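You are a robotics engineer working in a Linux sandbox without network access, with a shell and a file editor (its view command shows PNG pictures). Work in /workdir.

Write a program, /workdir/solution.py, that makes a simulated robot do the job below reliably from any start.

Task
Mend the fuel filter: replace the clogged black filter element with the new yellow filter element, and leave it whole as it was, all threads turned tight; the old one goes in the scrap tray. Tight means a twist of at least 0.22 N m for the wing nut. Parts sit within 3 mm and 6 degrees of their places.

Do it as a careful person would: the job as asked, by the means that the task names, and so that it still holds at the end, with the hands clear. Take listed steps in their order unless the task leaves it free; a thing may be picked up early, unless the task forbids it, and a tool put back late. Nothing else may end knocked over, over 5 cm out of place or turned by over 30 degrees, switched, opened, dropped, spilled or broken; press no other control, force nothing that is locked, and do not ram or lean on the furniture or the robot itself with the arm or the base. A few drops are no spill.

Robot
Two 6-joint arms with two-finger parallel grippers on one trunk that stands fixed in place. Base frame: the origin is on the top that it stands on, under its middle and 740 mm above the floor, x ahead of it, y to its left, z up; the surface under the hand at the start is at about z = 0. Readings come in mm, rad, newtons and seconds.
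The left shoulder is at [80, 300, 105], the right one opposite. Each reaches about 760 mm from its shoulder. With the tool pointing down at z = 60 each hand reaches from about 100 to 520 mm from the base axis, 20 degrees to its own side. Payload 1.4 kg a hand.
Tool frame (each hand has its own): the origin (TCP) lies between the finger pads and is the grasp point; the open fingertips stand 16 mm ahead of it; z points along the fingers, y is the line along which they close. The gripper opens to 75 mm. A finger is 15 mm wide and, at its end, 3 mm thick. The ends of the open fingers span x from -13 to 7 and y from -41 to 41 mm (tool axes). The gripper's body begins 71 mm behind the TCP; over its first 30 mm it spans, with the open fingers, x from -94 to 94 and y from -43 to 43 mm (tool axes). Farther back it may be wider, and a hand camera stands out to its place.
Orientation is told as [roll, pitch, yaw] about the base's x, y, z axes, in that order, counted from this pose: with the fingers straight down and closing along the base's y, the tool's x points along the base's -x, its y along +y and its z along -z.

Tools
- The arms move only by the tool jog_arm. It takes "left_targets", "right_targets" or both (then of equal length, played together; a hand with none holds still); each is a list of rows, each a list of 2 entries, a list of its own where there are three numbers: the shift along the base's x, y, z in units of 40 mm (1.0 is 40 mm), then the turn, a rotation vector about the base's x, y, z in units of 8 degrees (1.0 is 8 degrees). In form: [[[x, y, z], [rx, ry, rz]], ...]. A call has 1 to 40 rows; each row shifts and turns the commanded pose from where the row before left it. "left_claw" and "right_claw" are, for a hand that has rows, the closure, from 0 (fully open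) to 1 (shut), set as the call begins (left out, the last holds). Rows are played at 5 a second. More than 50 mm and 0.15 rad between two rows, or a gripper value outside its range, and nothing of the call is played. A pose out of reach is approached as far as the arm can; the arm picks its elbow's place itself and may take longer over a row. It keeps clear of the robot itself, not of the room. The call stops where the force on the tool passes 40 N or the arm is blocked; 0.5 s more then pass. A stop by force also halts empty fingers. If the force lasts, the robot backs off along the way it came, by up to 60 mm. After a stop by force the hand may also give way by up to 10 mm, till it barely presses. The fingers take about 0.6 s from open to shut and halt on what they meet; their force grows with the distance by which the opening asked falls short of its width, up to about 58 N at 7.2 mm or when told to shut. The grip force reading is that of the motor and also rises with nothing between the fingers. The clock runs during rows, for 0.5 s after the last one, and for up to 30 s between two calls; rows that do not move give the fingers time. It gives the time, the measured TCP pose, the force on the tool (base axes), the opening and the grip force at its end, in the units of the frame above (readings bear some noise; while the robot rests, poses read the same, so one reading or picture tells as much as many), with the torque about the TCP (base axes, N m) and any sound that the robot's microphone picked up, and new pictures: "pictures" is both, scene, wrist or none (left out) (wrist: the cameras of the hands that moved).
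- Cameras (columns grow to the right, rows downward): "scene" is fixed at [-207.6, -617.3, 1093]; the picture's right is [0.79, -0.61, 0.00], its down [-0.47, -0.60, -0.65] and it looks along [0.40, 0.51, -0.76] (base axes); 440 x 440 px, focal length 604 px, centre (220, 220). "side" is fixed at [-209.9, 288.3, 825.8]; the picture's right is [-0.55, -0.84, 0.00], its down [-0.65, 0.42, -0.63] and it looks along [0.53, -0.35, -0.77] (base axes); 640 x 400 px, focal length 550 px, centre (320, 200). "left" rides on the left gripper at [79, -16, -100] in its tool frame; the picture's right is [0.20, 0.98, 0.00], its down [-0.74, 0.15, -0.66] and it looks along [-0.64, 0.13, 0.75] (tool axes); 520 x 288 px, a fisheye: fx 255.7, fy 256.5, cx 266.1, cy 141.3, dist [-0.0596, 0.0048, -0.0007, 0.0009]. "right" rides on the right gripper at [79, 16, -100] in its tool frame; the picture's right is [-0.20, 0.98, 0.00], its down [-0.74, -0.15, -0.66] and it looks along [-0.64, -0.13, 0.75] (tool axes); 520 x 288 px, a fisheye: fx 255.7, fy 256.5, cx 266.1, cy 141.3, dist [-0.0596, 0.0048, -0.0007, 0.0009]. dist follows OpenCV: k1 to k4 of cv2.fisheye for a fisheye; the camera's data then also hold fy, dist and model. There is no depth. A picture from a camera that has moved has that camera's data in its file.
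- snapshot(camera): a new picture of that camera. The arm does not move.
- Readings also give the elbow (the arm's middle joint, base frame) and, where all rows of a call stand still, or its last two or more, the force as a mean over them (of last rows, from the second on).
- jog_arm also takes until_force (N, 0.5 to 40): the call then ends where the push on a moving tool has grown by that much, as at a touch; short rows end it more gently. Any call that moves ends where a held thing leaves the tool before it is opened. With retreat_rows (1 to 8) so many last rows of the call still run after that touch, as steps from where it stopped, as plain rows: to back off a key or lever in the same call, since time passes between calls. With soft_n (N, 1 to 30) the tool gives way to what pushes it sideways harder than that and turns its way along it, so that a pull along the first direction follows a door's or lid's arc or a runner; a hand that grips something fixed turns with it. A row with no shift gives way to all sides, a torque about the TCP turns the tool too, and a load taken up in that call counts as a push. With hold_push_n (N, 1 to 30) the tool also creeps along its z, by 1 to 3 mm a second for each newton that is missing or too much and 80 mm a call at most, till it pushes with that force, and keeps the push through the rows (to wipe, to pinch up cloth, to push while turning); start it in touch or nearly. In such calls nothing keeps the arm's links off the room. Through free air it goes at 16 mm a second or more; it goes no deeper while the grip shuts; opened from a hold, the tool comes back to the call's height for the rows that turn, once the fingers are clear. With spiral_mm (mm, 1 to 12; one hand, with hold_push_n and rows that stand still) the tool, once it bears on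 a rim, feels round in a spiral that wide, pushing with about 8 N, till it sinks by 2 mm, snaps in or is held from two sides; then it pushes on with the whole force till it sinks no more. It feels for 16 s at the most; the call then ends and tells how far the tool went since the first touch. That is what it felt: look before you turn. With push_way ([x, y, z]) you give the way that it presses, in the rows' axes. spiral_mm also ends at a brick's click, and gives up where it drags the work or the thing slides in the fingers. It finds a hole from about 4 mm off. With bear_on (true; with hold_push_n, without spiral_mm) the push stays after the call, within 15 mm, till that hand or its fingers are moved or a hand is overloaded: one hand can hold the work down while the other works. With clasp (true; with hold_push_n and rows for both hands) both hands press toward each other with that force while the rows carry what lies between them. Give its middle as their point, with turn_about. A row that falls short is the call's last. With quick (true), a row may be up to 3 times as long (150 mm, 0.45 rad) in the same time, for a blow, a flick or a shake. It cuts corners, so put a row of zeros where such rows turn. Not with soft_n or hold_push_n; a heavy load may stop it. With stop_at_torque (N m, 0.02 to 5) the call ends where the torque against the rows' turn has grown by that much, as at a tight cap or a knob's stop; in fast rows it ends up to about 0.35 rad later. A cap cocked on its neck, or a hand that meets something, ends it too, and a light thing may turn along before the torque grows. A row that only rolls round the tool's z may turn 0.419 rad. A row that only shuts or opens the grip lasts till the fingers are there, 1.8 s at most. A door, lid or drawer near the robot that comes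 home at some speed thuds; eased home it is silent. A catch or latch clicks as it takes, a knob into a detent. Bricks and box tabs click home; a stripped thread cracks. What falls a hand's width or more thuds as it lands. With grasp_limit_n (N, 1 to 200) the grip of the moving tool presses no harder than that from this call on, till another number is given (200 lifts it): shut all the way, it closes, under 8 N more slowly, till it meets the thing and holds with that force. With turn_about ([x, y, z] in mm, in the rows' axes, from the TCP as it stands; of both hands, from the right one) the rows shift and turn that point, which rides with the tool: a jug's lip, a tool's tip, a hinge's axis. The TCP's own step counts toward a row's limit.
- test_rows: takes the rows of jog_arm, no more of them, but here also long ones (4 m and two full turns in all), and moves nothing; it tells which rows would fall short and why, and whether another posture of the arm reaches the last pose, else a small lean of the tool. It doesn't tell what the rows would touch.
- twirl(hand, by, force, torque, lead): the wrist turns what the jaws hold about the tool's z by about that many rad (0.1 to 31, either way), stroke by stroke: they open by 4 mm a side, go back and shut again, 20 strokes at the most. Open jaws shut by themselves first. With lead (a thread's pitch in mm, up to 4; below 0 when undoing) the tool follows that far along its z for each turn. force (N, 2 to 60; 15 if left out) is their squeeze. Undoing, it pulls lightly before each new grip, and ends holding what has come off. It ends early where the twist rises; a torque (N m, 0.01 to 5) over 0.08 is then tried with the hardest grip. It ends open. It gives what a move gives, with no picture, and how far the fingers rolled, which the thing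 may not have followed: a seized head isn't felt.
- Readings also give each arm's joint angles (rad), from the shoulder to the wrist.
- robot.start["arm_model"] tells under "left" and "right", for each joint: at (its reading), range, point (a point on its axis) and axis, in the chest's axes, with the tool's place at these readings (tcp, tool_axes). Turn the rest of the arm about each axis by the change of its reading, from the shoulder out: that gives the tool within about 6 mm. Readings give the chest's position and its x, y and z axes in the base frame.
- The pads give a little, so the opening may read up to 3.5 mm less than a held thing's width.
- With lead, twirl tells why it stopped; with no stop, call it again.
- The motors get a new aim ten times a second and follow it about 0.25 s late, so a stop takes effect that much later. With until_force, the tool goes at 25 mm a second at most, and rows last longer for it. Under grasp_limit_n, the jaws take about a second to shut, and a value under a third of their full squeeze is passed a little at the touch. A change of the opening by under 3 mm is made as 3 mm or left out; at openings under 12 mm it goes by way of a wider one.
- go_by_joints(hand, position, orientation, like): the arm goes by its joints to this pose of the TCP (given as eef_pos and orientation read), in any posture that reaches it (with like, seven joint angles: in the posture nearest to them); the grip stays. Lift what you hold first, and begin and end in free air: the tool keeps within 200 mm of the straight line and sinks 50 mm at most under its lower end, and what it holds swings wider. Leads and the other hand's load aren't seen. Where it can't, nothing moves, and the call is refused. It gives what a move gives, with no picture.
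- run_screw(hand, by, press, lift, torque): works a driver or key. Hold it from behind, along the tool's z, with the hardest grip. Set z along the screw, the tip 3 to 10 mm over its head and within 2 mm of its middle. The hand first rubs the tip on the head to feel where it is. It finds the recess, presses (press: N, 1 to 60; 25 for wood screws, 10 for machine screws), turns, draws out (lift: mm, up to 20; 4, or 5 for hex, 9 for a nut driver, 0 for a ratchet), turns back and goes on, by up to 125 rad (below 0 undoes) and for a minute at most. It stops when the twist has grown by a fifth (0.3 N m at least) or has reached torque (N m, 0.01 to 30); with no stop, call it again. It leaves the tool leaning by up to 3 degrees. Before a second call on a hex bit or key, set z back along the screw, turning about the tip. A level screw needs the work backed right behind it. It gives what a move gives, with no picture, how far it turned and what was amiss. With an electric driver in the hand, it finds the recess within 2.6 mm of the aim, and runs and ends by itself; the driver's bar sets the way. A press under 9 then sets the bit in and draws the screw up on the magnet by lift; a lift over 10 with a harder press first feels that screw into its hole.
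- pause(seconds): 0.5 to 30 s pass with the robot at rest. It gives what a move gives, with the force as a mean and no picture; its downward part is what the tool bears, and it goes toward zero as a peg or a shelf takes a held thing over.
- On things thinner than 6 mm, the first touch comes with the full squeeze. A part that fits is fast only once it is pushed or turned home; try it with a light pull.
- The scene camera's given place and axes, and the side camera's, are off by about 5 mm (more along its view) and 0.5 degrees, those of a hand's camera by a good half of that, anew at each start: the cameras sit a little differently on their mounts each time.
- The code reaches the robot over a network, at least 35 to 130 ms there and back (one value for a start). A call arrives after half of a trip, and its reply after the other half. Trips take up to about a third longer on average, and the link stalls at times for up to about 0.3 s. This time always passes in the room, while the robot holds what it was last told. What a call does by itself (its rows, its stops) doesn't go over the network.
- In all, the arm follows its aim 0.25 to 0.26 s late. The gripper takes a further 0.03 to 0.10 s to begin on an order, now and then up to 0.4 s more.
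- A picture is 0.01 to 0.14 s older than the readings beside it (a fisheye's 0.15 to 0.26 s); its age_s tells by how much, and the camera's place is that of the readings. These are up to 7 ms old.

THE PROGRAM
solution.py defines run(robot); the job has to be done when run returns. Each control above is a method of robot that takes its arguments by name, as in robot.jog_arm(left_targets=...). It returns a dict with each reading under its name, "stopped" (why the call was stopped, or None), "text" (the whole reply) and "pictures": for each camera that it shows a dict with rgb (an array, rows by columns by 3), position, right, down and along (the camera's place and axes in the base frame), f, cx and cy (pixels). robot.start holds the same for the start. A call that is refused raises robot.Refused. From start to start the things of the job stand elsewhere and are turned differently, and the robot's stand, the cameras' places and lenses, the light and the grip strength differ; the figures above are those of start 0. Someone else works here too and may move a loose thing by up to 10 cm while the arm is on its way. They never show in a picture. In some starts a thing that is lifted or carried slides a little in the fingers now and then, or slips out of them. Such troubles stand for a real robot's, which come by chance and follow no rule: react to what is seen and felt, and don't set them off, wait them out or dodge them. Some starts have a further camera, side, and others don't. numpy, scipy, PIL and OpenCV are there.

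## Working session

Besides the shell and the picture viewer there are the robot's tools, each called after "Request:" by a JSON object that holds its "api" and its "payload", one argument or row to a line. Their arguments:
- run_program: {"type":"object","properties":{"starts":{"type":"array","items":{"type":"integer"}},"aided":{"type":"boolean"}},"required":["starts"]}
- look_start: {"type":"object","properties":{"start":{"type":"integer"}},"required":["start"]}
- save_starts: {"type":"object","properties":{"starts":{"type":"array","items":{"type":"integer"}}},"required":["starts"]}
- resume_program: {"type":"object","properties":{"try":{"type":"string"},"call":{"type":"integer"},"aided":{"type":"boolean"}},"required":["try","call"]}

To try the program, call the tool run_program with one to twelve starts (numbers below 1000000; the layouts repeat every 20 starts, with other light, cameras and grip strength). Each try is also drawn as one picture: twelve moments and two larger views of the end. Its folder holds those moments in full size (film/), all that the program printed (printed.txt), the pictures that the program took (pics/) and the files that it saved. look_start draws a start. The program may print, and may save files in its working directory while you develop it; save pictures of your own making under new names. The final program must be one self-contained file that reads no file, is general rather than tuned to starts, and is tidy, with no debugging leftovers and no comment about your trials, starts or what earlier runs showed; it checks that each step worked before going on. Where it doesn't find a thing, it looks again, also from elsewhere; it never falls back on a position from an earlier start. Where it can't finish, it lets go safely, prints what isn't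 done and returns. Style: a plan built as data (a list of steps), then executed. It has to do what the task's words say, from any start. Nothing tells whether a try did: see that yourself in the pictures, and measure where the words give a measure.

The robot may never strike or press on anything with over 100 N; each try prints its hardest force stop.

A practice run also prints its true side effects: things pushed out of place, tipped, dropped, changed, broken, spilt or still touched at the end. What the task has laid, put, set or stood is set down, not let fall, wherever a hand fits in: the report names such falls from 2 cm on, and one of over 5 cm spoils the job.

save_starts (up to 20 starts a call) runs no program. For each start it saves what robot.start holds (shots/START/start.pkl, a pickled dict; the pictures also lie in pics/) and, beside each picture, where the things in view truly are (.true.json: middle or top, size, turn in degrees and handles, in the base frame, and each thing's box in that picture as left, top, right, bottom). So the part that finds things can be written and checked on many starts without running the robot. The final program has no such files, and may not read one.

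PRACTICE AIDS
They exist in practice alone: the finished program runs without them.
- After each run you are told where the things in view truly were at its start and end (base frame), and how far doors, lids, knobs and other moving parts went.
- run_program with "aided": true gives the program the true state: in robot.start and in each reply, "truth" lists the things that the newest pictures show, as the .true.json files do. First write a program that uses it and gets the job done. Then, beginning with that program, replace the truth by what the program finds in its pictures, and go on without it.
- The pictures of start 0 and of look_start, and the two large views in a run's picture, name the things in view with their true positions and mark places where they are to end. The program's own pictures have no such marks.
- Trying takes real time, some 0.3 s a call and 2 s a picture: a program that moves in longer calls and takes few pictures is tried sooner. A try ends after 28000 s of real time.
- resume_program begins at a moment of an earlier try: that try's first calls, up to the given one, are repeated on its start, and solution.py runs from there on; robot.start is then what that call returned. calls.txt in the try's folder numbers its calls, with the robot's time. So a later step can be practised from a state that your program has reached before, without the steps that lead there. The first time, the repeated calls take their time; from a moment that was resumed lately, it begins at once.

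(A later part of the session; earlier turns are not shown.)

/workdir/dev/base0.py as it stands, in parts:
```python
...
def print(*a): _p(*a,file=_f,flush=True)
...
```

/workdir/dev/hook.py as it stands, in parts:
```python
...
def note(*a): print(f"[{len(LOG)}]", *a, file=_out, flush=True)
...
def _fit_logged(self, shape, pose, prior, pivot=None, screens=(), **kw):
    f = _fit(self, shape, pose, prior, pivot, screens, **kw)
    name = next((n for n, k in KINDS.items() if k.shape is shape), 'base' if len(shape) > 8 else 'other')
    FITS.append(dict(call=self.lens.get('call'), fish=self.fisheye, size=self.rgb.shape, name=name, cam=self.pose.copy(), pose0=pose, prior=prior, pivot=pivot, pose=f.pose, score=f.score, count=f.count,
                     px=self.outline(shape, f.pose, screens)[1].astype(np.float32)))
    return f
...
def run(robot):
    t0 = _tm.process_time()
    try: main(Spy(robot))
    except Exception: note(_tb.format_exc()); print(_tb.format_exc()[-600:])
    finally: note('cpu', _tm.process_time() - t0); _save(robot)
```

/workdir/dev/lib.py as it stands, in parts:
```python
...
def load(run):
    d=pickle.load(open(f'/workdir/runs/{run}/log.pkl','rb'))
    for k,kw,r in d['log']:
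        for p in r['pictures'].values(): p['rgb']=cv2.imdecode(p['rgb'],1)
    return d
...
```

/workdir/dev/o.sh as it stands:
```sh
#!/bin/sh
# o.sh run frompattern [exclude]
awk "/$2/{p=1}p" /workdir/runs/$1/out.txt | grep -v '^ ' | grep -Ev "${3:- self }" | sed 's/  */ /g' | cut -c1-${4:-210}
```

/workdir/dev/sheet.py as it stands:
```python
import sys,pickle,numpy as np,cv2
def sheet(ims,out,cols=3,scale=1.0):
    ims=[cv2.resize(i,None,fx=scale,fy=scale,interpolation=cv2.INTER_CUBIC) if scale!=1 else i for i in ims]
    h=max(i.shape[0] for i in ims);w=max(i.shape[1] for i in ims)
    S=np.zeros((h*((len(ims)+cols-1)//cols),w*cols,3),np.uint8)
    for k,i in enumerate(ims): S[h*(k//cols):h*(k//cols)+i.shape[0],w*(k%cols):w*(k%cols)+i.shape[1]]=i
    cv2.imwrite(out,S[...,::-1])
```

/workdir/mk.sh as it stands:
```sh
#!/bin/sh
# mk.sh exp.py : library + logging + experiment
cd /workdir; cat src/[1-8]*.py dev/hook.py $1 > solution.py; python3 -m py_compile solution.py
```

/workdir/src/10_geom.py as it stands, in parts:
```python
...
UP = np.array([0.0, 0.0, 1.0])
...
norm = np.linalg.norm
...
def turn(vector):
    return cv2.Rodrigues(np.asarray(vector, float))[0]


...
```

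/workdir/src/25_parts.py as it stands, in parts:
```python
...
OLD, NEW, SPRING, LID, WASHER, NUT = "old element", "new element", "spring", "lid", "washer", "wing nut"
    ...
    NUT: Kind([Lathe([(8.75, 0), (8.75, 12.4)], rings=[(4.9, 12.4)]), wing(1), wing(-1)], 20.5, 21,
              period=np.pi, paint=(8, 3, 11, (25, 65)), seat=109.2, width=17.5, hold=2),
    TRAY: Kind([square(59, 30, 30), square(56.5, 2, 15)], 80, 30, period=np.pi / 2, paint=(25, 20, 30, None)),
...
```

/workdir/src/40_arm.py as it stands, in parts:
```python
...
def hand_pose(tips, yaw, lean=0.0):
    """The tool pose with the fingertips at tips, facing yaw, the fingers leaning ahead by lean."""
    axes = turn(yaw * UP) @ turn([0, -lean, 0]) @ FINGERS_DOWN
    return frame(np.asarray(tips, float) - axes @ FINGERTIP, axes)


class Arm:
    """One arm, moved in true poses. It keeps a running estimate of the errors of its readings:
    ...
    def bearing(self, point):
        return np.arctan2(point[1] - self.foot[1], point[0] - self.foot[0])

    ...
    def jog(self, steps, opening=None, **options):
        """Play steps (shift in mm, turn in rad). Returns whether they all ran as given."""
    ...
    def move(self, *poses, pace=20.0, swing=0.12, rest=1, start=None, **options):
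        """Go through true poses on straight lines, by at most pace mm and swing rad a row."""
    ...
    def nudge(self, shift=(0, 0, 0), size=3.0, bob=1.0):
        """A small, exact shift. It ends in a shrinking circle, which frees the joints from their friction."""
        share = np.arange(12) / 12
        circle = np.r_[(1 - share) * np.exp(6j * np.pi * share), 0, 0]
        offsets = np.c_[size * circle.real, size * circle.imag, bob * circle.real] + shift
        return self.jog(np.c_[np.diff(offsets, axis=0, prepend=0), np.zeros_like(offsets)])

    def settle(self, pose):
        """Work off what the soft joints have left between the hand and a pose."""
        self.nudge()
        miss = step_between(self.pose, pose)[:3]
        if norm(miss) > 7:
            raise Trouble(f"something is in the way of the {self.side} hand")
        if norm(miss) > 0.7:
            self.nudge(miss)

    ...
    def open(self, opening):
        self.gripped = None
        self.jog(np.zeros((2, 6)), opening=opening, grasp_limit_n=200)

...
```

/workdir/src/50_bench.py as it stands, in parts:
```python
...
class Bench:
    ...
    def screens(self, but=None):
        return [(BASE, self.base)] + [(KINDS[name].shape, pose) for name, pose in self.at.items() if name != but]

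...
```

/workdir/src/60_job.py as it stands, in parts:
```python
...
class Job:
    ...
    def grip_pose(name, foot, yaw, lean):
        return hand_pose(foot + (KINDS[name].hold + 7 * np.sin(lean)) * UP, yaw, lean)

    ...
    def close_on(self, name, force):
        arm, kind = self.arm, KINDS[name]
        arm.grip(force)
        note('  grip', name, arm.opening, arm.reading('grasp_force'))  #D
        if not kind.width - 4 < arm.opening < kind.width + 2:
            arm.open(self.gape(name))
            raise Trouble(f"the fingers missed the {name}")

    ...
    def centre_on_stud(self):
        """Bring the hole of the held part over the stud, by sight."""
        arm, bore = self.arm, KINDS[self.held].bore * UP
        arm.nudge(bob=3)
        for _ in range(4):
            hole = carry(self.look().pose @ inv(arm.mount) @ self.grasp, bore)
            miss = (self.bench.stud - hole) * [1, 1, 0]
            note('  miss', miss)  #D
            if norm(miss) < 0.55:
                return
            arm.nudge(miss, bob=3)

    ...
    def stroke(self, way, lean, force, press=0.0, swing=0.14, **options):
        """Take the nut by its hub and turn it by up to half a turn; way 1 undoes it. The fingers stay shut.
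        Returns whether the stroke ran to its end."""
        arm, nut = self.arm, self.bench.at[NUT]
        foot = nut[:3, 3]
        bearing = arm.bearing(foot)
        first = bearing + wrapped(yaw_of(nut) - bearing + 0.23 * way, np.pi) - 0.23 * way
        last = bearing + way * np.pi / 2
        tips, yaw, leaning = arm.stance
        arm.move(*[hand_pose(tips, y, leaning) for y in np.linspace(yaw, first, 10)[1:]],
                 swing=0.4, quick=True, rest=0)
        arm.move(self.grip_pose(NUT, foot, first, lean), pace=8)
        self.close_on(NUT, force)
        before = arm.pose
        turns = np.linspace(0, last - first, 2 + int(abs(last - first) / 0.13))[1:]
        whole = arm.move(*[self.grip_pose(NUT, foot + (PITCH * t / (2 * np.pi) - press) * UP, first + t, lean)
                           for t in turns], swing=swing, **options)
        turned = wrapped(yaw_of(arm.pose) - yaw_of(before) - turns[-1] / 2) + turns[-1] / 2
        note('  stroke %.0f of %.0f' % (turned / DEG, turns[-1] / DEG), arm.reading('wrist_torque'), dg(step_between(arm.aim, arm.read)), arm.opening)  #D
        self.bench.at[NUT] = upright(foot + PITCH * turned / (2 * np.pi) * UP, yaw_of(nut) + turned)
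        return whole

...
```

```bash
cd /workdir && python3 - <<'E'
exec(open('/workdir/dev/lib.py').read())
d=load('010_start0');L=d['log']
for i in list(range(208,219))+list(range(229,247)):
    k,kw,r=L[i];rows=np.array(kw['left_targets']);p=np.array(r['left_eef_pos']);q=np.array(L[i-1][2]['left_eef_pos'])
    print(i+1,len(rows),rows[:,0].sum(0)*40,p-q,(np.array(r['left_joint angles'])-L[i-1][2]['left_joint angles'])*1000,r['left_contact_force'],'P' if r['pictures'] else '')
print([k for k in r])
E
```

```text
209 1 [0. 0. 0.] [0. 0. 0.] [0. 0. 0. 0. 0. 0. 0.] [-0.5, 1.5, -1.7] P
210 2 [-0.01 -0.05 -3.25] [ 0.  -0.3 -0.6] [ 0.  1.  0.  2. -4.  0. -2.] [0.2, 0.8, 0.2] 
211 14 [-0. -0. -0.] [-0.1 -0.6 -2.9] [ 1.  4.  0.  7. -7.  0. -3.] [0.6, 0.4, -1.1] 
212 1 [0. 0. 0.] [0. 0. 0.] [0. 0. 0. 0. 0. 0. 0.] [-0.3, 0.7, -1.5] P
213 14 [-0.53 -2.11 -0.  ] [ 0.2 -2.1  1.2] [  4.   7.   0. -14.   7.   0.   3.] [-0.2, 0.2, -1.0] 
214 1 [0. 0. 0.] [0. 0. 0.] [0. 0. 0. 0. 0. 0. 0.] [-0.7, 0.0, -1.5] P
215 14 [-0.73 -0.03 -0.  ] [-1.   0.6 -1.3] [ 0. -2.  0.  9. -3.  0.  4.] [0.1, -0.8, -0.8] 
216 1 [0. 0. 0.] [0. 0. 0.] [0. 0. 0. 0. 0. 0. 0.] [-0.3, -0.9, -0.7] P
217 14 [ 0.19 -0.88 -0.  ] [ 0.8 -1.5  1.8] [  2.   4.   0. -13.   3.   0.   0.] [0.2, -0.5, 0.1] 
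218 1 [0. 0. 0.] [0. 0. 0.] [0. 0. 0. 0. 0. 0. 0.] [0.6, -1.0, -0.1] P
219 14 [-0.35  0.95 -0.  ] [-0.1  1.6 -0.5] [-2. -6.  0.  9. -2.  0. -2.] [-0.3, 0.9, -0.3] 
230 6 [  0.43   0.34 -30.4 ] [ -0.6   2.5 -27.2] [ -12.   44.    0.   78. -120.    0.  -12.] [-1.6, -0.7, 1.1] 
231 14 [-0. -0. -0.] [-0.7  0.7 -1.1] [ 0.  5.  0.  0.  0.  2. -2.] [0.8, -0.5, 0.0] 
232 14 [ 0.51 -4.43  0.86] [ 0.9 -3.8  0.4] [14.  2.  0. -3.  0.  0. 15.] [-0.2, -0.9, 0.4] 
233 1 [0. 0. 0.] [0. 0. 0.] [0. 0. 0. 0. 0. 0. 0.] [0.7, 0.5, 0.4] P
234 2 [0. 0. 0.] [-0.1 -0.5  0.3] [ 0.  3.  0. -4.  3. -5.  4.] [0.1, -0.7, 0.5] 
235 4 [ 0.12  0.04 11.75] [ 0.8 -0.8  9.5] [  1. -12.   0. -29.  44.   0.   0.] [0.4, -0.2, -2.1] 
236 23 [   4.13 -228.01  120.37] [   4.5 -228.7  121.8] [ 812.  391.    0. -938.  527.  -11.  -26.] [-1.6, 2.3, -0.5] 
237 1 [0. 0. 0.] [0. 0. 0.] [0. 0. 0. 0. 0. 0. 0.] [-1.4, 2.4, -1.5] P
238 2 [-0.01 -0.04 -3.01] [ 0.   0.7 -0.8] [ 0.  0.  0.  4. -2.  0. -2.] [0.1, -0.2, 0.3] 
239 14 [-0. -0. -0.] [-0.1  0.2 -2.2] [ 0.  7.  0.  0.  2.  0. -3.] [0.8, -1.0, 0.7] 
240 1 [0. 0. 0.] [0. 0. 0.] [0. 0. 0. 0. 0. 0. 0.] [1.5, -0.7, 0.8] P
241 14 [-1.06 -4.08 -0.  ] [-1.5 -3.6 -0.6] [ 9.  9.  0. -9.  2.  0. 10.] [-0.1, -1.4, 0.9] 
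242 1 [0. 0. 0.] [0. 0. 0.] [0. 0. 0. 0. 0. 0. 0.] [1.2, -1.5, 0.6] P
243 14 [ 0.72 -0.49 -0.  ] [ 1.9 -1.7  2.1] [  0.   3.   0. -14.   2.   0.  -3.] [0.1, -1.0, -0.2] 
244 1 [0. 0. 0.] [0. 0. 0.] [0. 0. 0. 0. 0. 0. 0.] [-0.1, -0.6, 0.4] P
245 14 [-1.2   1.42 -0.  ] [-2.8  2.7 -1.8] [ 0. -9.  0. 21. -4.  0.  1.] [0.3, -1.2, -0.2] 
246 1 [0. 0. 0.] [0. 0. 0.] [0. 0. 0. 0. 0. 0. 0.] [0.5, -0.4, -0.3] P
247 14 [ 1.32 -1.55 -0.  ] [ 2.3 -1.4  0.7] [ -2.   9.   0. -16.   5.   0.   0.] [0.7, -0.9, 1.4] 
['stopped', 'clock', 'left_eef_pos', 'left_orientation', 'left_contact_force', 'left_wrist_torque', 'left_gripper_width', 'left_grasp_force', 'left_joint angles', 'left_elbow', 'right_eef_pos', 'right_orientation', 'right_contact_force', 'right_wrist_torque', 'right_gripper_width', 'right_grasp_force', 'right_joint angles', 'right_elbow', "left joints allow a turn about the tool's z of", 'chest position', 'chest axes', 'truth', 'pictures']
```

```bash
cd /workdir && cat > dev/e4.py <<'E'
def main(robot):
    a=Arm(robot,'left');rng=np.random.default_rng(0)
    c=[250,40,150];a.move(hand_pose([200,200,150],-.5,.1),hand_pose(c,a.bearing(c),.1))
    def v1(s): a.nudge(s,bob=3)
    def v2(s): a.jog([np.r_[s,0,0,0]]);a.nudge(bob=3)
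    def v3(s): a.jog([np.r_[s,0,0,0],np.zeros(6)])
    def v4(s): a.nudge(s,bob=0)
    def mk(n,per,size,bob):
        def f(s):
            k=np.arange(n);c=np.r_[(1-k/n)*np.exp(2j*np.pi*k/per),0,0]
            o=np.c_[size*c.real,size*c.imag,bob*c.real]@turn(a.bearing(a.read[:3,3])*UP).T+s
            a.jog(np.c_[np.diff(o,axis=0,prepend=0),0*o])
        return f
    for k,f in dict(comb=v1,sep=v2,none=v3,flat=v4,rad=mk(12,4,3,3),anti=mk(12,4,3,-3),long=mk(24,4,3.5,-2),long2=mk(24,4,3.5,2),p3=mk(24,3,3.5,0)).items():
        S=[];E=[];a.nudge();a.aim=a.read
        for i in range(14):
            s=np.r_[rng.normal(size=2)*1.2,0];f(s);S.append(s);E.append((a.read-a.aim)[:3,3])
        S=np.array(S);E=np.array(E);A=np.c_[S[:,:2],np.ones(len(S))];B=np.linalg.lstsq(A,E,rcond=None)[0]
        note('%6s'%k,'sd',E.std(0),'gain',B[:2].ravel(),'res',(E-A@B).std(0))
E
./mk.sh dev/e4.py
```

```text
(no output)
```

Request:
{"api": "run_program", "payload": {
  "starts": [0],
  "aided": true
}}

```text
start 0: the program ran to its end; ended at 549 s after 150 calls; force stops 0; side effects: none; picture: runs/011_start0/film.png
truly, at the start (base frame, mm): yellow filter element middle [287.0, 200.0, 25.0], turned -48.0 degrees; filter lid middle [248.0, 41.0, 73.0], turned -87.0 degrees; nylon sealing washer middle [248.0, 41.0, 105.0], turned -87.0 degrees; wing nut middle [248.0, 41.0, 120.0], turned -87.0 degrees; scrap top [290.0, -111.0, 4.0], turned -75.0 degrees; delivery valve middle [340.0, -279.0, 23.0], turned -87.0 degrees; copper washer middle [342.0, -330.0, 21.0], turned -87.0 degrees; pump barrel middle [337.0, -223.0, 36.0], turned -87.0 degrees; valve spring middle [344.0, -380.0, 22.0], turned -87.0 degrees; delivery valve middle [295.0, -281.0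, 23.0], turned -87.0 degrees; copper washer middle [297.0, -333.0, 21.0], turned -87.0 degrees; pump barrel middle [292.0, -225.0, 36.0], turned -87.0 degrees; valve spring middle [300.0, -382.0, 22.0], turned -87.0 degrees; parts board middle [273.0, -304.0, 22.0], turned -87.0 degrees; delivery valve middle [250.0, -283.0, 23.0], turned -87.0 degrees; copper washer middle [252.0, -335.0, 21.0], turned -87.0 degrees
truly, at the end (base frame, mm): yellow filter element middle [287.0, 200.0, 25.0], turned -48.0 degrees; filter lid middle [248.0, 41.0, 73.0], turned -87.0 degrees; nylon sealing washer middle [248.0, 41.0, 105.0], turned -87.0 degrees; wing nut middle [248.0, 41.0, 120.0], turned -87.0 degrees; scrap top [290.0, -111.0, 4.0], turned -75.0 degrees; delivery valve middle [340.0, -279.0, 23.0], turned -87.0 degrees; copper washer middle [342.0, -330.0, 21.0], turned -87.0 degrees; pump barrel middle [337.0, -223.0, 36.0], turned -87.0 degrees; valve spring middle [344.0, -380.0, 22.0], turned -87.0 degrees; delivery valve middle [295.0, -281.0, 23.0], turned -87.0 degrees; copper washer middle [297.0, -333.0, 21.0], turned -87.0 degrees; pump barrel middle [292.0, -225.0, 36.0], turned -87.0 degrees; valve spring middle [300.0, -382.0, 22.0], turned -87.0 degrees; parts board middle [273.0, -304.0, 22.0], turned -87.0 degrees; delivery valve middle [250.0, -283.0, 23.0], turned -87.0 degrees; copper washer middle [252.0, -335.0, 21.0], turned -87.0 degrees
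```

```bash
cd /workdir && cat runs/011_*/out.txt | cut -c1-150
```

```text
[16]   comb sd [0.5  0.31 0.43] gain [-0.11  0.05  0.02 -0.07 -0.11  0.13] res [0.48 0.3  0.41]
[45]    sep sd [0.41 0.9  0.82] gain [-0.13  0.33 -0.14  0.04 -0.14  0.18] res [0.39 0.82 0.8 ]
[60]   none sd [0.59 0.76 0.75] gain [-0.43 -0.    0.26 -0.06 -0.23 -0.06] res [0.38 0.69 0.69]
[75]   flat sd [0.42 0.52 0.61] gain [ 0.15 -0.15  0.02 -0.12  0.13 -0.02] res [0.37 0.47 0.61]
[90]    rad sd [0.32 0.39 0.68] gain [ 0.17 -0.04  0.09 -0.02 -0.16  0.19] res [0.24 0.34 0.63]
[105]   anti sd [0.29 0.47 0.4 ] gain [ 0.04  0.21 -0.18  0.04  0.07 -0.08] res [0.28 0.41 0.33]
[120]   long sd [0.37 0.5  0.6 ] gain [-0.03 -0.13 -0.18 -0.    0.12 -0.21] res [0.37 0.46 0.49]
[135]  long2 sd [0.34 0.34 0.5 ] gain [-0.13  0.13  0.13 -0.02 -0.06  0.07] res [0.33 0.3  0.48]
[150]     p3 sd [0.75 0.4  0.57] gain [ 0.07  0.08 -0.05  0.09 -0.12  0.23] res [0.73 0.37 0.48]
[150] cpu 0.47829294599999994
```

```bash
cd /workdir && python3 - <<'E'
exec(open('/workdir/dev/lib.py').read())
d=load('010_start0');L=d['log'];c=np.array(d['start']['left_eef_pos'])
for i,(k,kw,r) in enumerate(L):
    if 'left_targets' not in kw: continue
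    rows=np.array(kw['left_targets']);c=c+rows[:,0].sum(0)*40;p=np.array(r['left_eef_pos'])
    if r['stopped']: c=p
    if (len(rows)==14 and i<300 and len(L[i-1][1].get('left_targets',[])) not in(1,14)) or (344<=i<=364 and not r['pictures']): print(i+1,len(rows),(p-c).round(1),p,r['left_contact_force'],kw.get('left_claw',''))
E
```

```text
141 14 [-0.1  0.2 -1.1] [250.4  48.4 117.6] [1.1, -0.7, 0.7] 
156 14 [-0.4 -0.2 -1.7] [248.9  49.4 105. ] [0.3, -0.4, 0.1] 
171 14 [ 1.5 -0.6 -1.7] [251.6  47.1  86.6] [2.8, -3.8, 1.1] 
186 14 [ 0.5  1.9 -1.9] [249.3  50.8  61.9] [0.3, -0.2, -0.5] 
203 14 [-0.6  2.2 -1.2] [284.5 206.2  42.7] [0.8, 0.2, -0.4] 
211 14 [-0.1  1.7 -3. ] [249.7  51.5 169.1] [0.6, 0.4, -1.1] 
221 14 [ 0.3  2.  -2.8] [248.6  49.6 158.3] [0.5, -1.0, -0.6] 
231 14 [-0.6  4.3 -0.9] [244.6 285.7  16.6] [0.8, -0.5, 0.0] 
239 14 [ 0.7  3.9 -1.9] [250.6  52.8 145.6] [0.8, -1.0, 0.7] 
249 14 [-0.2  4.4 -2.4] [249.5  48.5 134.6] [-0.4, 0.2, -1.2] 
260 14 [-0.   5.  -1.3] [132.   44.5  62.3] [-0.4, 0.7, 0.2] 
268 14 [-0.9  4.4 -3.4] [248.2  54.4 144.1] [0.2, -0.1, -0.2] 
273 14 [-0.3  4.3 -2.6] [249.7  49.6 133.9] [0.6, -0.5, -1.0] 
283 14 [0.7 6.3 0.5] [132.  126.6  18.3] [1.0, 0.7, 1.3] 
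291 14 [ 0.6  5.  -1.8] [248.7  56.3 144.3] [0.1, 0.3, 0.4] 
298 14 [-0.2  5.6  3.9] [246.1  52.1 139.3] [0.4, 0.1, 2.2] 
345 2 [ 0.5 -1.  -1.1] [253.4  48.9 130.4] [-0.2, -1.0, 1.0] 0.22666666666666668
347 9 [ 0.9 -3.3 -2.1] [250.7  42.4 129.5] [2.6, -2.5, 1.5] 
348 2 [ 1.1 -1.2 -4. ] [250.9  44.4 129.9] [-0.5, 0.2, -1.0] 
349 2 [ 0.3  0.2 -2.4] [250.1  45.8 131.5] [-1.4, 1.1, -0.7] 1.0
350 26 [-0.4 -0.8 -0.6] [252.6  49.  130.6] [-3.2, 3.9, 0.2] 
351 2 [ 0.4 -0.7 -0.7] [253.4  49.1 130.5] [-0.1, -0.1, 0.7] 0.22666666666666668
353 9 [ 0.5 -3.9 -2.9] [250.3  41.8 128.5] [5.3, -4.6, 2.4] 
354 2 [ 0.5 -2.1 -4. ] [250.3  43.5 129.1] [0.2, -2.1, -0.1] 
355 2 [-0.7 -0.5 -3.2] [249.1  45.1 129.9] [-0.9, 0.5, 0.0] 1.0
356 26 [ 0.9 -0.2 -1.2] [253.9  49.6 129.1] [0.5, -1.9, 0.4] 
357 2 [ 0.5  0.7 -2.9] [253.5  50.5 127.4] [0.2, 1.2, -0.2] 0.22666666666666668
359 9 [ 1.5 -2.7 -3. ] [251.4  42.9 127.4] [5.2, -5.6, 2.9] 
360 2 [ 1.7 -1.8 -4.7] [251.5  43.8 127.6] [0.8, -1.4, 0.1] 
361 2 [ 0.6  0.7 -4.3] [250.4  46.3 128. ] [0.5, -0.1, -0.1] 1.0
362 26 [-0.4 -1.3 -3.9] [252.6  48.5 127.7] [1.7, -1.7, 0.5] 
363 2 [-0.7 -0.6 -4.5] [252.3  49.2 127.1] [-0.2, 0.8, -0.2] 0.22666666666666668
365 9 [ 0.5 -1.8 -4.3] [250.3  43.9 127.4] [-3.7, 3.2, -2.8] 
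```

```bash
cd /workdir && python3 - <<'E'
s=open('src/40_arm.py').read()
s=s.replace('''        self.nudge()
        miss = step_between''','''        self.nudge()
        self.aim = self.read
        miss = step_between''')
open('src/40_arm.py','w').write(s)
s=open('src/60_job.py').read()
s=s.replace('''        arm.nudge(bob=3)
        for _ in range(4):''','''        arm.nudge(bob=3)
        arm.aim = arm.read
        for _ in range(5):''').replace('''            if norm(miss) < 0.55:
                return
            arm.nudge(miss, bob=3)''','''            if norm(miss) < 0.65:
                return
            arm.nudge(miss - 0.3 * miss / norm(miss), bob=3)''')
s=s.replace("swing=0.4, quick=True, rest=0)","swing=0.4, quick=True)")
s=s.replace('''        self.close_on(NUT, force)
''','''        arm.settle(self.grip_pose(NUT, foot, first, lean))
        self.close_on(NUT, force)
''')
open('src/60_job.py','w').write(s)
s=open('src/25_parts.py').read()
s=s.replace("width=17.5, hold=2)","width=17.5, hold=2.5)")
open('src/25_parts.py','w').write(s)
s=open('dev/hook.py').read()
s=s.replace("name=name, cam","name=name, hand=self.screens[0][1] if self.screens else None, cam")
s=s.replace("print(_tb.format_exc()[-600:])","print(_tb.format_exc()[-150:])")
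open('dev/hook.py','w').write(s)
E
./mk.sh
```

```text
(no output)
```

Request:
{"api": "run_program", "payload": {
  "starts": [1,4,7,11],
  "aided": true
}}

```text
start 1: the program ran to its end; ended at 1047 s after 450 calls; force stops 0; side effects: none; picture: runs/012_start1/film.png
truly, at the start (base frame, mm): yellow filter element middle [213.0, 137.0, 25.0], turned -176.0 degrees; filter lid middle [295.0, 26.0, 73.0], turned -93.0 degrees; nylon sealing washer middle [295.0, 26.0, 105.0], turned -93.0 degrees; wing nut middle [295.0, 26.0, 120.0], turned -93.0 degrees; scrap top [266.0, -121.0, 4.0], turned -83.0 degrees; pump barrel middle [360.0, -244.0, 36.0], turned -93.0 degrees; delivery valve middle [358.0, -300.0, 23.0], turned -93.0 degrees; copper washer middle [355.0, -352.0, 21.0], turned -93.0 degrees; pump barrel middle [315.0, -242.0, 36.0], turned -93.0 degrees; delivery valve middle [313.0, -298.0, 23.0], turned -93.0 degrees; copper washer middle [311.0, -350.0, 21.0], turned -93.0 degrees; valve spring middle [353.0, -402.0, 22.0], turned -93.0 degrees; parts board middle [289.0, -319.0, 22.0], turned -93.0 degrees; pump barrel middle [271.0, -240.0, 36.0], turned -93.0 degrees; delivery valve middle [268.0, -296.0, 23.0], turned -93.0 degrees; valve spring middle [308.0, -400.0, 22.0], turned -93.0 degrees
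truly, at the end (base frame, mm): yellow filter element middle [295.0, 27.0, 43.0], turned -179.0 degrees; filter lid middle [296.0, 25.0, 73.0], turned -91.0 degrees; nylon sealing washer middle [295.0, 26.0, 105.0], turned -100.0 degrees; wing nut middle [295.0, 26.0, 120.0], turned -46.0 degrees; clogged black filter element middle [265.0, -122.0, 29.0], turned -107.0 degrees; scrap top [266.0, -121.0, 4.0], turned -83.0 degrees; copper washer middle [266.0, -348.0, 21.0], turned -93.0 degrees; copper washer middle [311.0, -350.0, 21.0], turned -93.0 degrees; copper washer middle [221.0, -346.0, 21.0], turned -93.0 degrees; valve spring middle [263.0, -398.0, 22.0], turned -93.0 degrees; delivery valve middle [268.0, -296.0, 23.0], turned -93.0 degrees; valve spring middle [308.0, -400.0, 22.0], turned -93.0 degrees; valve spring middle [218.0, -396.0, 22.0], turned -93.0 degrees; delivery valve middle [313.0, -298.0, 23.0], turned -93.0 degrees; delivery valve middle [223.0, -294.0, 23.0], turned -93.0 degrees; parts board middle [289.0, -319.0, 22.0], turned -93.0 degrees

start 4: the program ran to its end; ended at 446 s after 180 calls; force stops 1, the hardest at 45 N; side effects: ff lid is still touched; ff washer is still touched; picture: runs/012_start4/film.png
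truly, at the start (base frame, mm): yellow filter element middle [110.0, 72.0, 25.0], turned 169.0 degrees; filter lid middle [245.0, -82.0, 73.0], turned -83.0 degrees; nylon sealing washer middle [245.0, -82.0, 105.0], turned -83.0 degrees; wing nut middle [245.0, -82.0, 120.0], turned -83.0 degrees; scrap top [244.0, -248.0, 4.0], turned -81.0 degrees; pump barrel middle [353.0, -339.0, 36.0], turned -83.0 degrees; pump barrel middle [308.0, -344.0, 36.0], turned -83.0 degrees; delivery valve middle [359.0, -394.0, 23.0], turned -83.0 degrees; pump barrel middle [263.0, -349.0, 36.0], turned -83.0 degrees; delivery valve middle [314.0, -399.0, 23.0], turned -83.0 degrees; copper washer middle [365.0, -446.0, 21.0], turned -83.0 degrees; parts board middle [295.0, -424.0, 22.0], turned -83.0 degrees; scrap tray middle [244.0, -248.0, 15.0], turned -81.0 degrees; delivery valve middle [270.0, -405.0, 23.0], turned -83.0 degrees; copper washer middle [320.0, -451.0, 21.0], turned -83.0 degrees; pump barrel middle [219.0, -354.0, 36.0], turned -83.0 degrees
truly, at the end (base frame, mm): yellow filter element middle [110.0, 72.0, 25.0], turned 169.0 degrees; filter lid middle [247.0, -83.0, 75.0], turned -80.0 degrees; nylon sealing washer middle [231.0, -74.0, 113.0], turned -140.0 degrees; wing nut middle [215.0, 62.0, 10.0], turned 69.0 degrees; scrap top [244.0, -248.0, 4.0], turned -81.0 degrees; scrap tray middle [244.0, -248.0, 15.0], turned -81.0 degrees; pump barrel middle [263.0, -349.0, 36.0], turned -83.0 degrees; pump barrel middle [308.0, -344.0, 36.0], turned -83.0 degrees; pump barrel middle [219.0, -354.0, 36.0], turned -83.0 degrees; pump barrel middle [353.0, -339.0, 36.0], turned -83.0 degrees; fuel filter leaflet middle [558.0, -56.0, 133.0], turned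 -82.0 degrees; delivery valve middle [270.0, -405.0, 23.0], turned -83.0 degrees; delivery valve middle [314.0, -399.0, 23.0], turned -83.0 degrees; delivery valve middle [225.0, -410.0, 23.0], turned -83.0 degrees; parts board middle [295.0, -424.0, 22.0], turned -83.0 degrees; delivery valve middle [359.0, -394.0, 23.0], turned -83.0 degrees
ow 14 (right hand): the force on the tool passed its limit at 45 N (the readings are from after the stop); the commanded pose is now the measured one

start 7: the program ran to its end; ended at 178 s after 76 calls; force stops 0; side effects: none; picture: runs/012_start7/film.png
truly, at the start (base frame, mm): yellow filter element middle [223.0, 350.0, 25.0], turned 173.0 degrees; filter lid middle [292.0, 132.0, 73.0], turned -95.0 degrees; nylon sealing washer middle [292.0, 132.0, 105.0], turned -95.0 degrees; wing nut middle [292.0, 132.0, 120.0], turned -95.0 degrees; scrap top [193.0, 5.0, 4.0], turned -125.0 degrees; valve spring middle [329.0, -298.0, 22.0], turned -95.0 degrees; copper washer middle [333.0, -248.0, 21.0], turned -95.0 degrees; valve spring middle [284.0, -294.0, 22.0], turned -95.0 degrees; delivery valve middle [338.0, -197.0, 23.0], turned -95.0 degrees; copper washer middle [289.0, -244.0, 21.0], turned -95.0 degrees; delivery valve middle [294.0, -192.0, 23.0], turned -95.0 degrees; pump barrel middle [344.0, -141.0, 36.0], turned -95.0 degrees; fuel filter leaflet middle [575.0, 220.0, 133.0], turned -105.0 degrees; valve spring middle [239.0, -290.0, 22.0], turned -95.0 degrees; copper washer middle [244.0, -240.0, 21.0], turned -95.0 degrees; parts board middle [269.0, -212.0, 22.0], turned -95.0 degrees
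truly, at the end (base frame, mm): yellow filter element middle [223.0, 350.0, 25.0], turned 173.0 degrees; filter lid middle [292.0, 132.0, 73.0], turned -95.0 degrees; nylon sealing washer middle [292.0, 132.0, 105.0], turned -95.0 degrees; wing nut middle [292.0, 132.0, 122.0], turned -130.0 degrees; scrap top [193.0, 5.0, 4.0], turned -125.0 degrees; valve spring middle [284.0, -294.0, 22.0], turned -95.0 degrees; valve spring middle [239.0, -290.0, 22.0], turned -95.0 degrees; valve spring middle [329.0, -298.0, 22.0], turned -95.0 degrees; valve spring middle [194.0, -285.0, 22.0], turned -95.0 degrees; copper washer middle [289.0, -244.0, 21.0], turned -95.0 degrees; copper washer middle [244.0, -240.0, 21.0], turned -95.0 degrees; copper washer middle [333.0, -248.0, 21.0], turned -95.0 degrees; valve holder middle [162.0, -393.0, 24.0], turned -95.0 degrees; copper washer middle [199.0, -236.0, 21.0], turned -95.0 degrees; scrap tray middle [193.0, 5.0, 15.0], turned -125.0 degrees; delivery valve middle [294.0, -192.0, 23.0], turned -95.0 degrees
 line 1129, in see_nut
    raise Trouble("the wing nut is not to be seen on the stud")
<run_path>.Trouble: the wing nut is not to be seen on the stud

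start 11: the program ran to its end; ended at 653 s after 277 calls; force stops 0; side effects: ip block was pushed out of place; ip block is still touched; ip barrel0 is still touched; picture: runs/012_start11/film.png
truly, at the start (base frame, mm): yellow filter element middle [284.0, 160.0, 25.0], turned -119.0 degrees; filter lid middle [290.0, -50.0, 73.0], turned -88.0 degrees; nylon sealing washer middle [290.0, -50.0, 105.0], turned -88.0 degrees; wing nut middle [290.0, -50.0, 120.0], turned -88.0 degrees; scrap top [382.0, -183.0, 4.0], turned -76.0 degrees; pump barrel middle [376.0, -315.0, 36.0], turned -88.0 degrees; pump barrel middle [331.0, -316.0, 36.0], turned -88.0 degrees; delivery valve middle [377.0, -371.0, 23.0], turned -88.0 degrees; pump barrel middle [286.0, -317.0, 36.0], turned -88.0 degrees; delivery valve middle [332.0, -372.0, 23.0], turned -88.0 degrees; parts board middle [310.0, -395.0, 22.0], turned -88.0 degrees; copper washer middle [379.0, -423.0, 21.0], turned -88.0 degrees; scrap tray middle [382.0, -183.0, 15.0], turned -76.0 degrees; delivery valve middle [287.0, -373.0, 23.0], turned -88.0 degrees; copper washer middle [334.0, -424.0, 21.0], turned -88.0 degrees; pump barrel middle [241.0, -319.0, 36.0], turned -88.0 degrees
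truly, at the end (base frame, mm): yellow filter element middle [291.0, -50.0, 43.0], turned -143.0 degrees; element spring middle [182.0, -120.0, 8.0], turned -81.0 degrees; filter lid middle [172.0, 59.0, 29.0], turned -62.0 degrees; nylon sealing washer middle [292.0, 70.0, 4.0], turned -106.0 degrees; wing nut middle [170.0, -49.0, 10.0], turned 65.0 degrees; clogged black filter element middle [403.0, -152.0, 29.0], turned -113.0 degrees; scrap top [403.0, -153.0, 4.0], turned -73.0 degrees; pump barrel middle [205.0, -154.0, 36.0], turned -115.0 degrees; pump barrel middle [244.0, -176.0, 35.0], turned -119.0 degrees; delivery valve middle [178.0, -203.0, 23.0], turned -119.0 degrees; delivery valve middle [217.0, -225.0, 23.0], turned -119.0 degrees; pump barrel middle [284.0, -198.0, 35.0], turned -119.0 degrees; parts board middle [226.0, -255.0, 22.0], turned -119.0 degrees; copper washer middle [152.0, -249.0, 21.0], turned -119.0 degrees; delivery valve middle [256.0, -247.0, 23.0], turned -119.0 degrees; copper washer middle [192.0, -270.0, 21.0], turned -119.0 degrees
ne 651, in settle
    raise Trouble(f"something is in the way of the {self.side} hand")
<run_path>.Trouble: something is in the way of the right hand
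```

```bash
cd /workdir && for n in 1 4 7 11; do echo == $n; dev/o.sh 012_start$n "STEP" | tail -n 16; done
```

```text
== 1
[415] sight wing nut [-0.04 0.04 0.25 -0.02 0.02 2.75] 0.47 155 z 111.57 yaw 45 err [-0. 0. 0.1] tilt 0/0
[420] grip wing nut 17.1 28.8
[421] stroke -183 of -184 [-0.11, -0.08, 0.07] [-0.38 -0.76 -2. 0.1 0.96 0.42] 17.1
[423] sight wing nut [-0.05 0.11 -0.03 -0.04 0.01 0.97] 0.45 153 z 110.90 yaw -137 err [-0. 0.1 0.4] tilt 0/0
[428] grip wing nut 16.8 28.4
[429] stroke -181 of -181 [0.03, -0.06, 0.07] [-0.49 -0.72 -0.06 -0.85 0.32 0.75] 17.1
[431] sight wing nut [ 0.03 0.08 0.01 -0.02 0.15 1.96] 0.49 153 z 110.28 yaw 44 err [ 0.1 0.1 -0.2] tilt 0/0
[436] grip wing nut 16.8 57.9
[438] stroke -182 of -183 [0.24, 0.12, 0.03] [ 0.11 -0.51 -0.15 -0.47 0.67 0.83] 16.8
[440] sight wing nut [-0.06 0.14 -0.3 -0.04 0.05 2.35] 0.46 155 z 109.35 yaw -136 err [-0. 0.1 -0.1] tilt 0/0
[445] grip wing nut 16.8 58.0
[447] >> ['stopped in row 8 (left hand): the torque grew by the amount asked; the commanded pose is now the measured one']
[447] stroke -111 of -183 [-0.23, -0.05, 0.0] [0. 0. 0. 0. 0. 0.] 15.7
[449] sight wing nut [ 0.24 0.32 0.27 -0.1 0.03 1.03] 0.51 137 z 109.24 yaw 134 err [ 0.2 0.3 -0.3] tilt 0/0
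[449] STEP take the hands away
[450] cpu 50.34016148
== 4
[162] stroke 182 of 182 [-0.03, -0.01, -0.03] [-0.41 0.11 -1.68 -0.03 0.25 -0.32] 16.9
[163] pull 5.57
[163] STEP lay the wing nut aside
[163] spot [201.52 76.71 0. ]
[166] grasp [-0.65 -0.11 -0.02 0.05 -0.83 0.51] 0.33 [-0.9 0.1 0.58 0.09 -3.07 0.75] 0.41 0.6 err [-3. -0.1 -0.2] tilt 1/0
[168] down 0.49 0.19 [0.33, 0.77, 2.59] [ 0.67 -0.24 3.16]
[172] sight wing nut [-0.8 -0.06 0.05 0.04 0.02 0.44] 0.41 155 z 0.17 yaw 70 err [-3.1 -0.4 0.7] tilt 0/0
[172] STEP lay the washer aside
[172] spot [129.52 -67.29 0. ]
[172] hold right 0.05 [0, 0]
[178] grip washer 23.2 28.2
[180] >> ['stops so far: 1, the hardest at 45 N', 'stopped in row 14 (right hand): the force on the tool passed its limit at 45 N (the readings are from after the stop); the commanded pose is now the measured o
[180] Traceback (most recent call last):
<run_path>.Trouble: the right arm was stopped: stopped in row 14 (right hand): the force on the tool passed its limit at 45 N (the readings are from after the stop); the commanded pose is now the measured one

[180] cpu 39.287109238999996
== 7
[50] grip wing nut 16.7 53.8
[51] stroke 150 of 150 [-0.11, -0.02, -0.04] [-0.09 -0.21 0.31 -0.15 0.43 -0.54] 16.7
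[53] sight wing nut [-0.29 0.05 -0.69 0.05 -0.08 0.6 ] 0.38 151 z 109.23 yaw -125 err [-0.3 0. -0.3] tilt 0/0
[58] grip wing nut 16.7 54.2
[59] stroke 179 of 180 [-0.13, -0.19, -0.06] [-0.15 -0.37 -0.45 0.63 -0.36 -0.66] 16.7
[61] sight wing nut [-0.03 0.04 -0.04 -0. -0.03 -2.34] 0.40 151 z 109.81 yaw 51 err [-0. 0. -0.7] tilt 0/0
[65] grip wing nut 17.1 26.4
[66] stroke 182 of 183 [-0.05, 0.07, -0.05] [-0.11 -0.27 -1.09 0.82 -0.15 -0.71] 17.1
[68] sight wing nut [-0.06 0.04 0.15 0.06 -0.06 -2.84] 0.38 151 z 110.59 yaw -129 err [-0.1 0. 0.1] tilt 0/0
[73] grip wing nut 17.1 26.1
[74] stroke 184 of 184 [0.01, 0.01, -0.07] [ 0.56 0.33 -1.78 0.62 -0.66 -0.57] 17.1
[76] sight wing nut [-0.22 0.07 -0.49 -0.01 -0.02 -3.46] 0.33 150 z 110.74 yaw 51 err [-0.2 0.1 -0.8] tilt 0/0
[76] Traceback (most recent call last):
<run_path>.Trouble: the wing nut is not to be seen on the stud

[76] cpu 33.732117301
== 11
[260] miss [-1.08 -1.09 -0. ]
[262] grasp [-0.01 -0.01 0. 0.05 -0.01 -0.15] 0.65 [-0.01 -0.01 0. 0.08 -0.01 -0.07] 0.65 0.0 err [ 0.8 -0.3 0.7] tilt 1/1
[262] miss [ 0.81 0.35 -0. ]
[264] grasp [ 0.04 0.02 -0.04 0.03 0.01 -0.03] 0.63 [ 0.07 0.02 -0.07 0.05 0. -0.08] 0.63 0.0 err [ 0.6 -0.3 0.3] tilt 1/1
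[264] miss [-0.24 0.56 -0. ]
[265] first -7.58
[266] enter -5.71 [-0.1, -0.8, -1.6] [ 0.21 -0.18 0.31]
[268] down 18.29 18.28 [2.14, -3.7, 3.37] [-1.51 -0.34 3.22]
[272] sight new element [ 1.48 -0.37 -0.06 0.02 0.09 -0.01] 0.60 124 z 18.23 yaw -23 err [-0.3 -0.1 0.2] tilt 0/0
[272] STEP put the spring on the stud
[272] hold right 0.05 [0, 0]
[275] sight spring [-1.51 4.66 0.12 0. 0.01 0. ] 0.49 44 z -0.03 yaw -79 err [ 0.3 3.6 -0. ] tilt 0/0
[277] Traceback (most recent call last):
<run_path>.Trouble: something is in the way of the right hand

[277] cpu 43.269518655999995
```

```bash
cd /workdir && dev/o.sh 012_start11 "lay the spring" | head -40; python3 - <<'E'
exec(open('/workdir/dev/lib.py').read())
d=load('012_start11');last={}
for i,(k,kw,r) in enumerate(d['log']):
    for t in r.get('truth',[]):
        if t['name'] in('parts board','scrap','yellow filter element'):
            c=np.array(t.get('centre') or t['top'])
            if t['name'] not in last or norm(c-last[t['name']])>6: print(i+1,r['clock'],t['name'],c,t['yaw'],r['right_eef_pos'],list(r['pictures']));last[t['name']]=c
d=load('012_start4')
for i in range(172,180):
    k,kw,r=d['log'][i];rows=np.array(kw['right_targets']);print(i+1,len(rows),rows[:,0].sum(0)*40,r['right_eef_pos'],r['right_contact_force'],r['right_gripper_width'],[(t['centre'],t['tilt']) for t in r['truth'] if t['name'] in('filter lid','nylon sealing washer')])
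E
```

```text
[212] STEP lay the spring aside
[212] spot [ 186.21 -125.92 0. ]
[212] hold right 0.05 [0, 0]
[218] grip spring 16.5 28.4
[221] grasp [ 0.51 -0.5 0.11 0.03 -0.15 2.15] 0.50 [-0.13 -0.32 1.45 0.06 -1.39 3.22] 0.56 0.5 err [ 1. 0.5 -0.4] tilt 1/1
[223] down 2.78 0.05 [0.76, 0.7, 1.4] [0.87 1.41 3. ]
[224] down 0.05 -0.03 [-0.3, 0.17, 2.92] [0.9 1.71 4.91]
[228] sight spring [ 0.01 -0.63 -0.21 0. 0.02 -0. ] 0.56 87 z -0.15 yaw -79 err [ 0.8 -1. -0.1] tilt 0/0
[228] STEP put the old element in the scrap tray
[228] hold right 0.15000000000000002 [0, 0]
[234] grip old element 51.9 28.9
[237] grasp [ 0.97 -0.16 0.01 0.01 -0.69 0.15] 0.65 [ 1.04 -0.19 -0.05 0.04 -0.73 0.09] 0.65 0.1 err [ 2.6 -0. 1.1] tilt 1/0
[237] sight scrap tray [ 4.09 -0.75 -2.61 0.04 -0.08 -0.04] 0.64 95 z -2.61 yaw 14 err [ 3.3 -0.5 -2.6] tilt 0/None
[239] grasp [-0.07 0.02 0.08 0.17 0.06 0.14] 0.66 [-0.09 0.01 0.1 0.26 0.08 0.11] 0.67 0.1 err [ 2.6 -0.4 1.3] tilt 0/1
[241] down 4.88 4.90 [0.54, 0.19, 2.78] [-0.5 1.69 3.88]
[245] sight old element [-0.1 -0.56 -0.14 0.23 -0.28 -0.01] 0.60 218 z 4.16 yaw -115 err [ 2. -0.1 0.2] tilt 0/0
[245] STEP put the new element on the stud
[245] hold left 0.25 [0, 0]
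[248] sight new element [-1.86 1.59 0.7 0.23 -0.28 0.03] 0.47 218 z 0.70 yaw 0 err [-4.1 1.9 0.7] tilt 0/0
[252] sight new element [-0.57 -0.37 0.36 0.25 -0.4 0. ] 0.57 220 z 1.06 yaw 0 err [-4.8 1.5 1.1] tilt 0/0
[253] grip new element 53.1 27.6
[256] grasp [-0.58 0.03 -0.39 0.14 -0.27 0.6 ] 0.22 [-0.34 0.1 -8.05 0.27 -0.98 1.15] 0.66 9.8 err [-1.1 -1. 0.8] tilt 1/1
[260] grasp [-0.06 -0.03 0.03 0.01 0.05 0.08] 0.64 [-0.07 -0.03 0.04 0.01 0.05 0.14] 0.64 0.0 err [ 0.2 -0. 0.4] tilt 1/1
[260] miss [-1.08 -1.09 -0. ]
[262] grasp [-0.01 -0.01 0. 0.05 -0.01 -0.15] 0.65 [-0.01 -0.01 0. 0.08 -0.01 -0.07] 0.65 0.0 err [ 0.8 -0.3 0.7] tilt 1/1
[262] miss [ 0.81 0.35 -0. ]
[264] grasp [ 0.04 0.02 -0.04 0.03 0.01 -0.03] 0.63 [ 0.07 0.02 -0.07 0.05 0. -0.08] 0.63 0.0 err [ 0.6 -0.3 0.3] tilt 1/1
[264] miss [-0.24 0.56 -0. ]
[265] first -7.58
[266] enter -5.71 [-0.1, -0.8, -1.6] [ 0.21 -0.18 0.31]
[268] down 18.29 18.28 [2.14, -3.7, 3.37] [-1.51 -0.34 3.22]
[272] sight new element [ 1.48 -0.37 -0.06 0.02 0.09 -0.01] 0.60 124 z 18.23 yaw -23 err [-0.3 -0.1 0.2] tilt 0/0
[272] STEP put the spring on the stud
[272] hold right 0.05 [0, 0]
[275] sight spring [-1.51 4.66 0.12 0. 0.01 0. ] 0.49 44 z -0.03 yaw -79 err [ 0.3 3.6 -0. ] tilt 0/0
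[277] Traceback (most recent call last):
<run_path>.Trouble: something is in the way of the right hand

[277] cpu 43.269518655999995
1 2.4 yellow filter element [284. 160.  25.] -119.0 [398.2, -296.4, 119.5] []
1 2.4 scrap [ 382. -183.    4.] -76.0 [398.2, -296.4, 119.5] []
1 2.4 parts board [ 310. -395.   22.] -88.0 [398.2, -296.4, 119.5] []
255 599.6 yellow filter element [292. -48. 148.] -142.0 [266.0, -332.9, 164.5] []
265 617.7 yellow filter element [290. -50. 139.] -143.0 [266.0, -332.8, 164.5] []
267 629.2 yellow filter element [291. -51.  44.] -143.0 [266.0, -332.8, 164.5] []
274 647.2 scrap [ 403. -153.    4.] -73.0 [187.9, -152.8, 57.7] []
274 647.2 parts board [ 226. -255.   22.] -119.0 [187.9, -152.8, 57.7] []
173 16 [  34.64 -149.58   98.76] [247.0, -72.5, 149.0] [0.8, 0.7, 0.1] 49.0 [([245.0, -82.0, 73.0], 0), ([245.0, -82.0, 105.0], 0)]
174 1 [0. 0. 0.] [247.0, -72.5, 149.0] [-0.2, 1.6, 0.1] 49.0 [([245.0, -82.0, 73.0], 0), ([245.0, -82.0, 105.0], 0)]
175 6 [ -0.23   0.66 -31.12] [246.4, -72.8, 120.4] [-0.4, -0.1, 1.6] 49.0 [([245.0, -82.0, 73.0], 0), ([245.0, -82.0, 105.0], 0)]
176 14 [-0. -0. -0.] [246.2, -73.3, 119.6] [-0.2, 0.9, -0.5] 49.0 [([245.0, -82.0, 73.0], 0), ([245.0, -82.0, 105.0], 0)]
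177 14 [0.47 0.92 1.01] [246.9, -71.7, 119.5] [1.6, 2.4, 1.3] 49.0 [([245.0, -82.0, 73.0], 0), ([245.0, -82.0, 105.0], 0)]
178 2 [0. 0. 0.] [246.0, -72.4, 119.6] [0.1, 0.0, -0.7] 23.2 [([245.0, -82.0, 73.0], 0), ([245.0, -82.0, 105.0], 0)]
179 7 [ 0.21 -0.81 27.95] [247.0, -73.2, 146.7] [-1.1, -1.2, -1.6] 23.2 [([246.0, -82.0, 100.0], 0), ([246.0, -82.0, 133.0], 0)]
180 15 [-110.52    8.11 -117.11] [236.2, -70.4, 119.2] [0.5, -3.0, 2.9] 25.9 [([247.0, -83.0, 75.0], 4), ([231.0, -74.0, 113.0], 129)]
```

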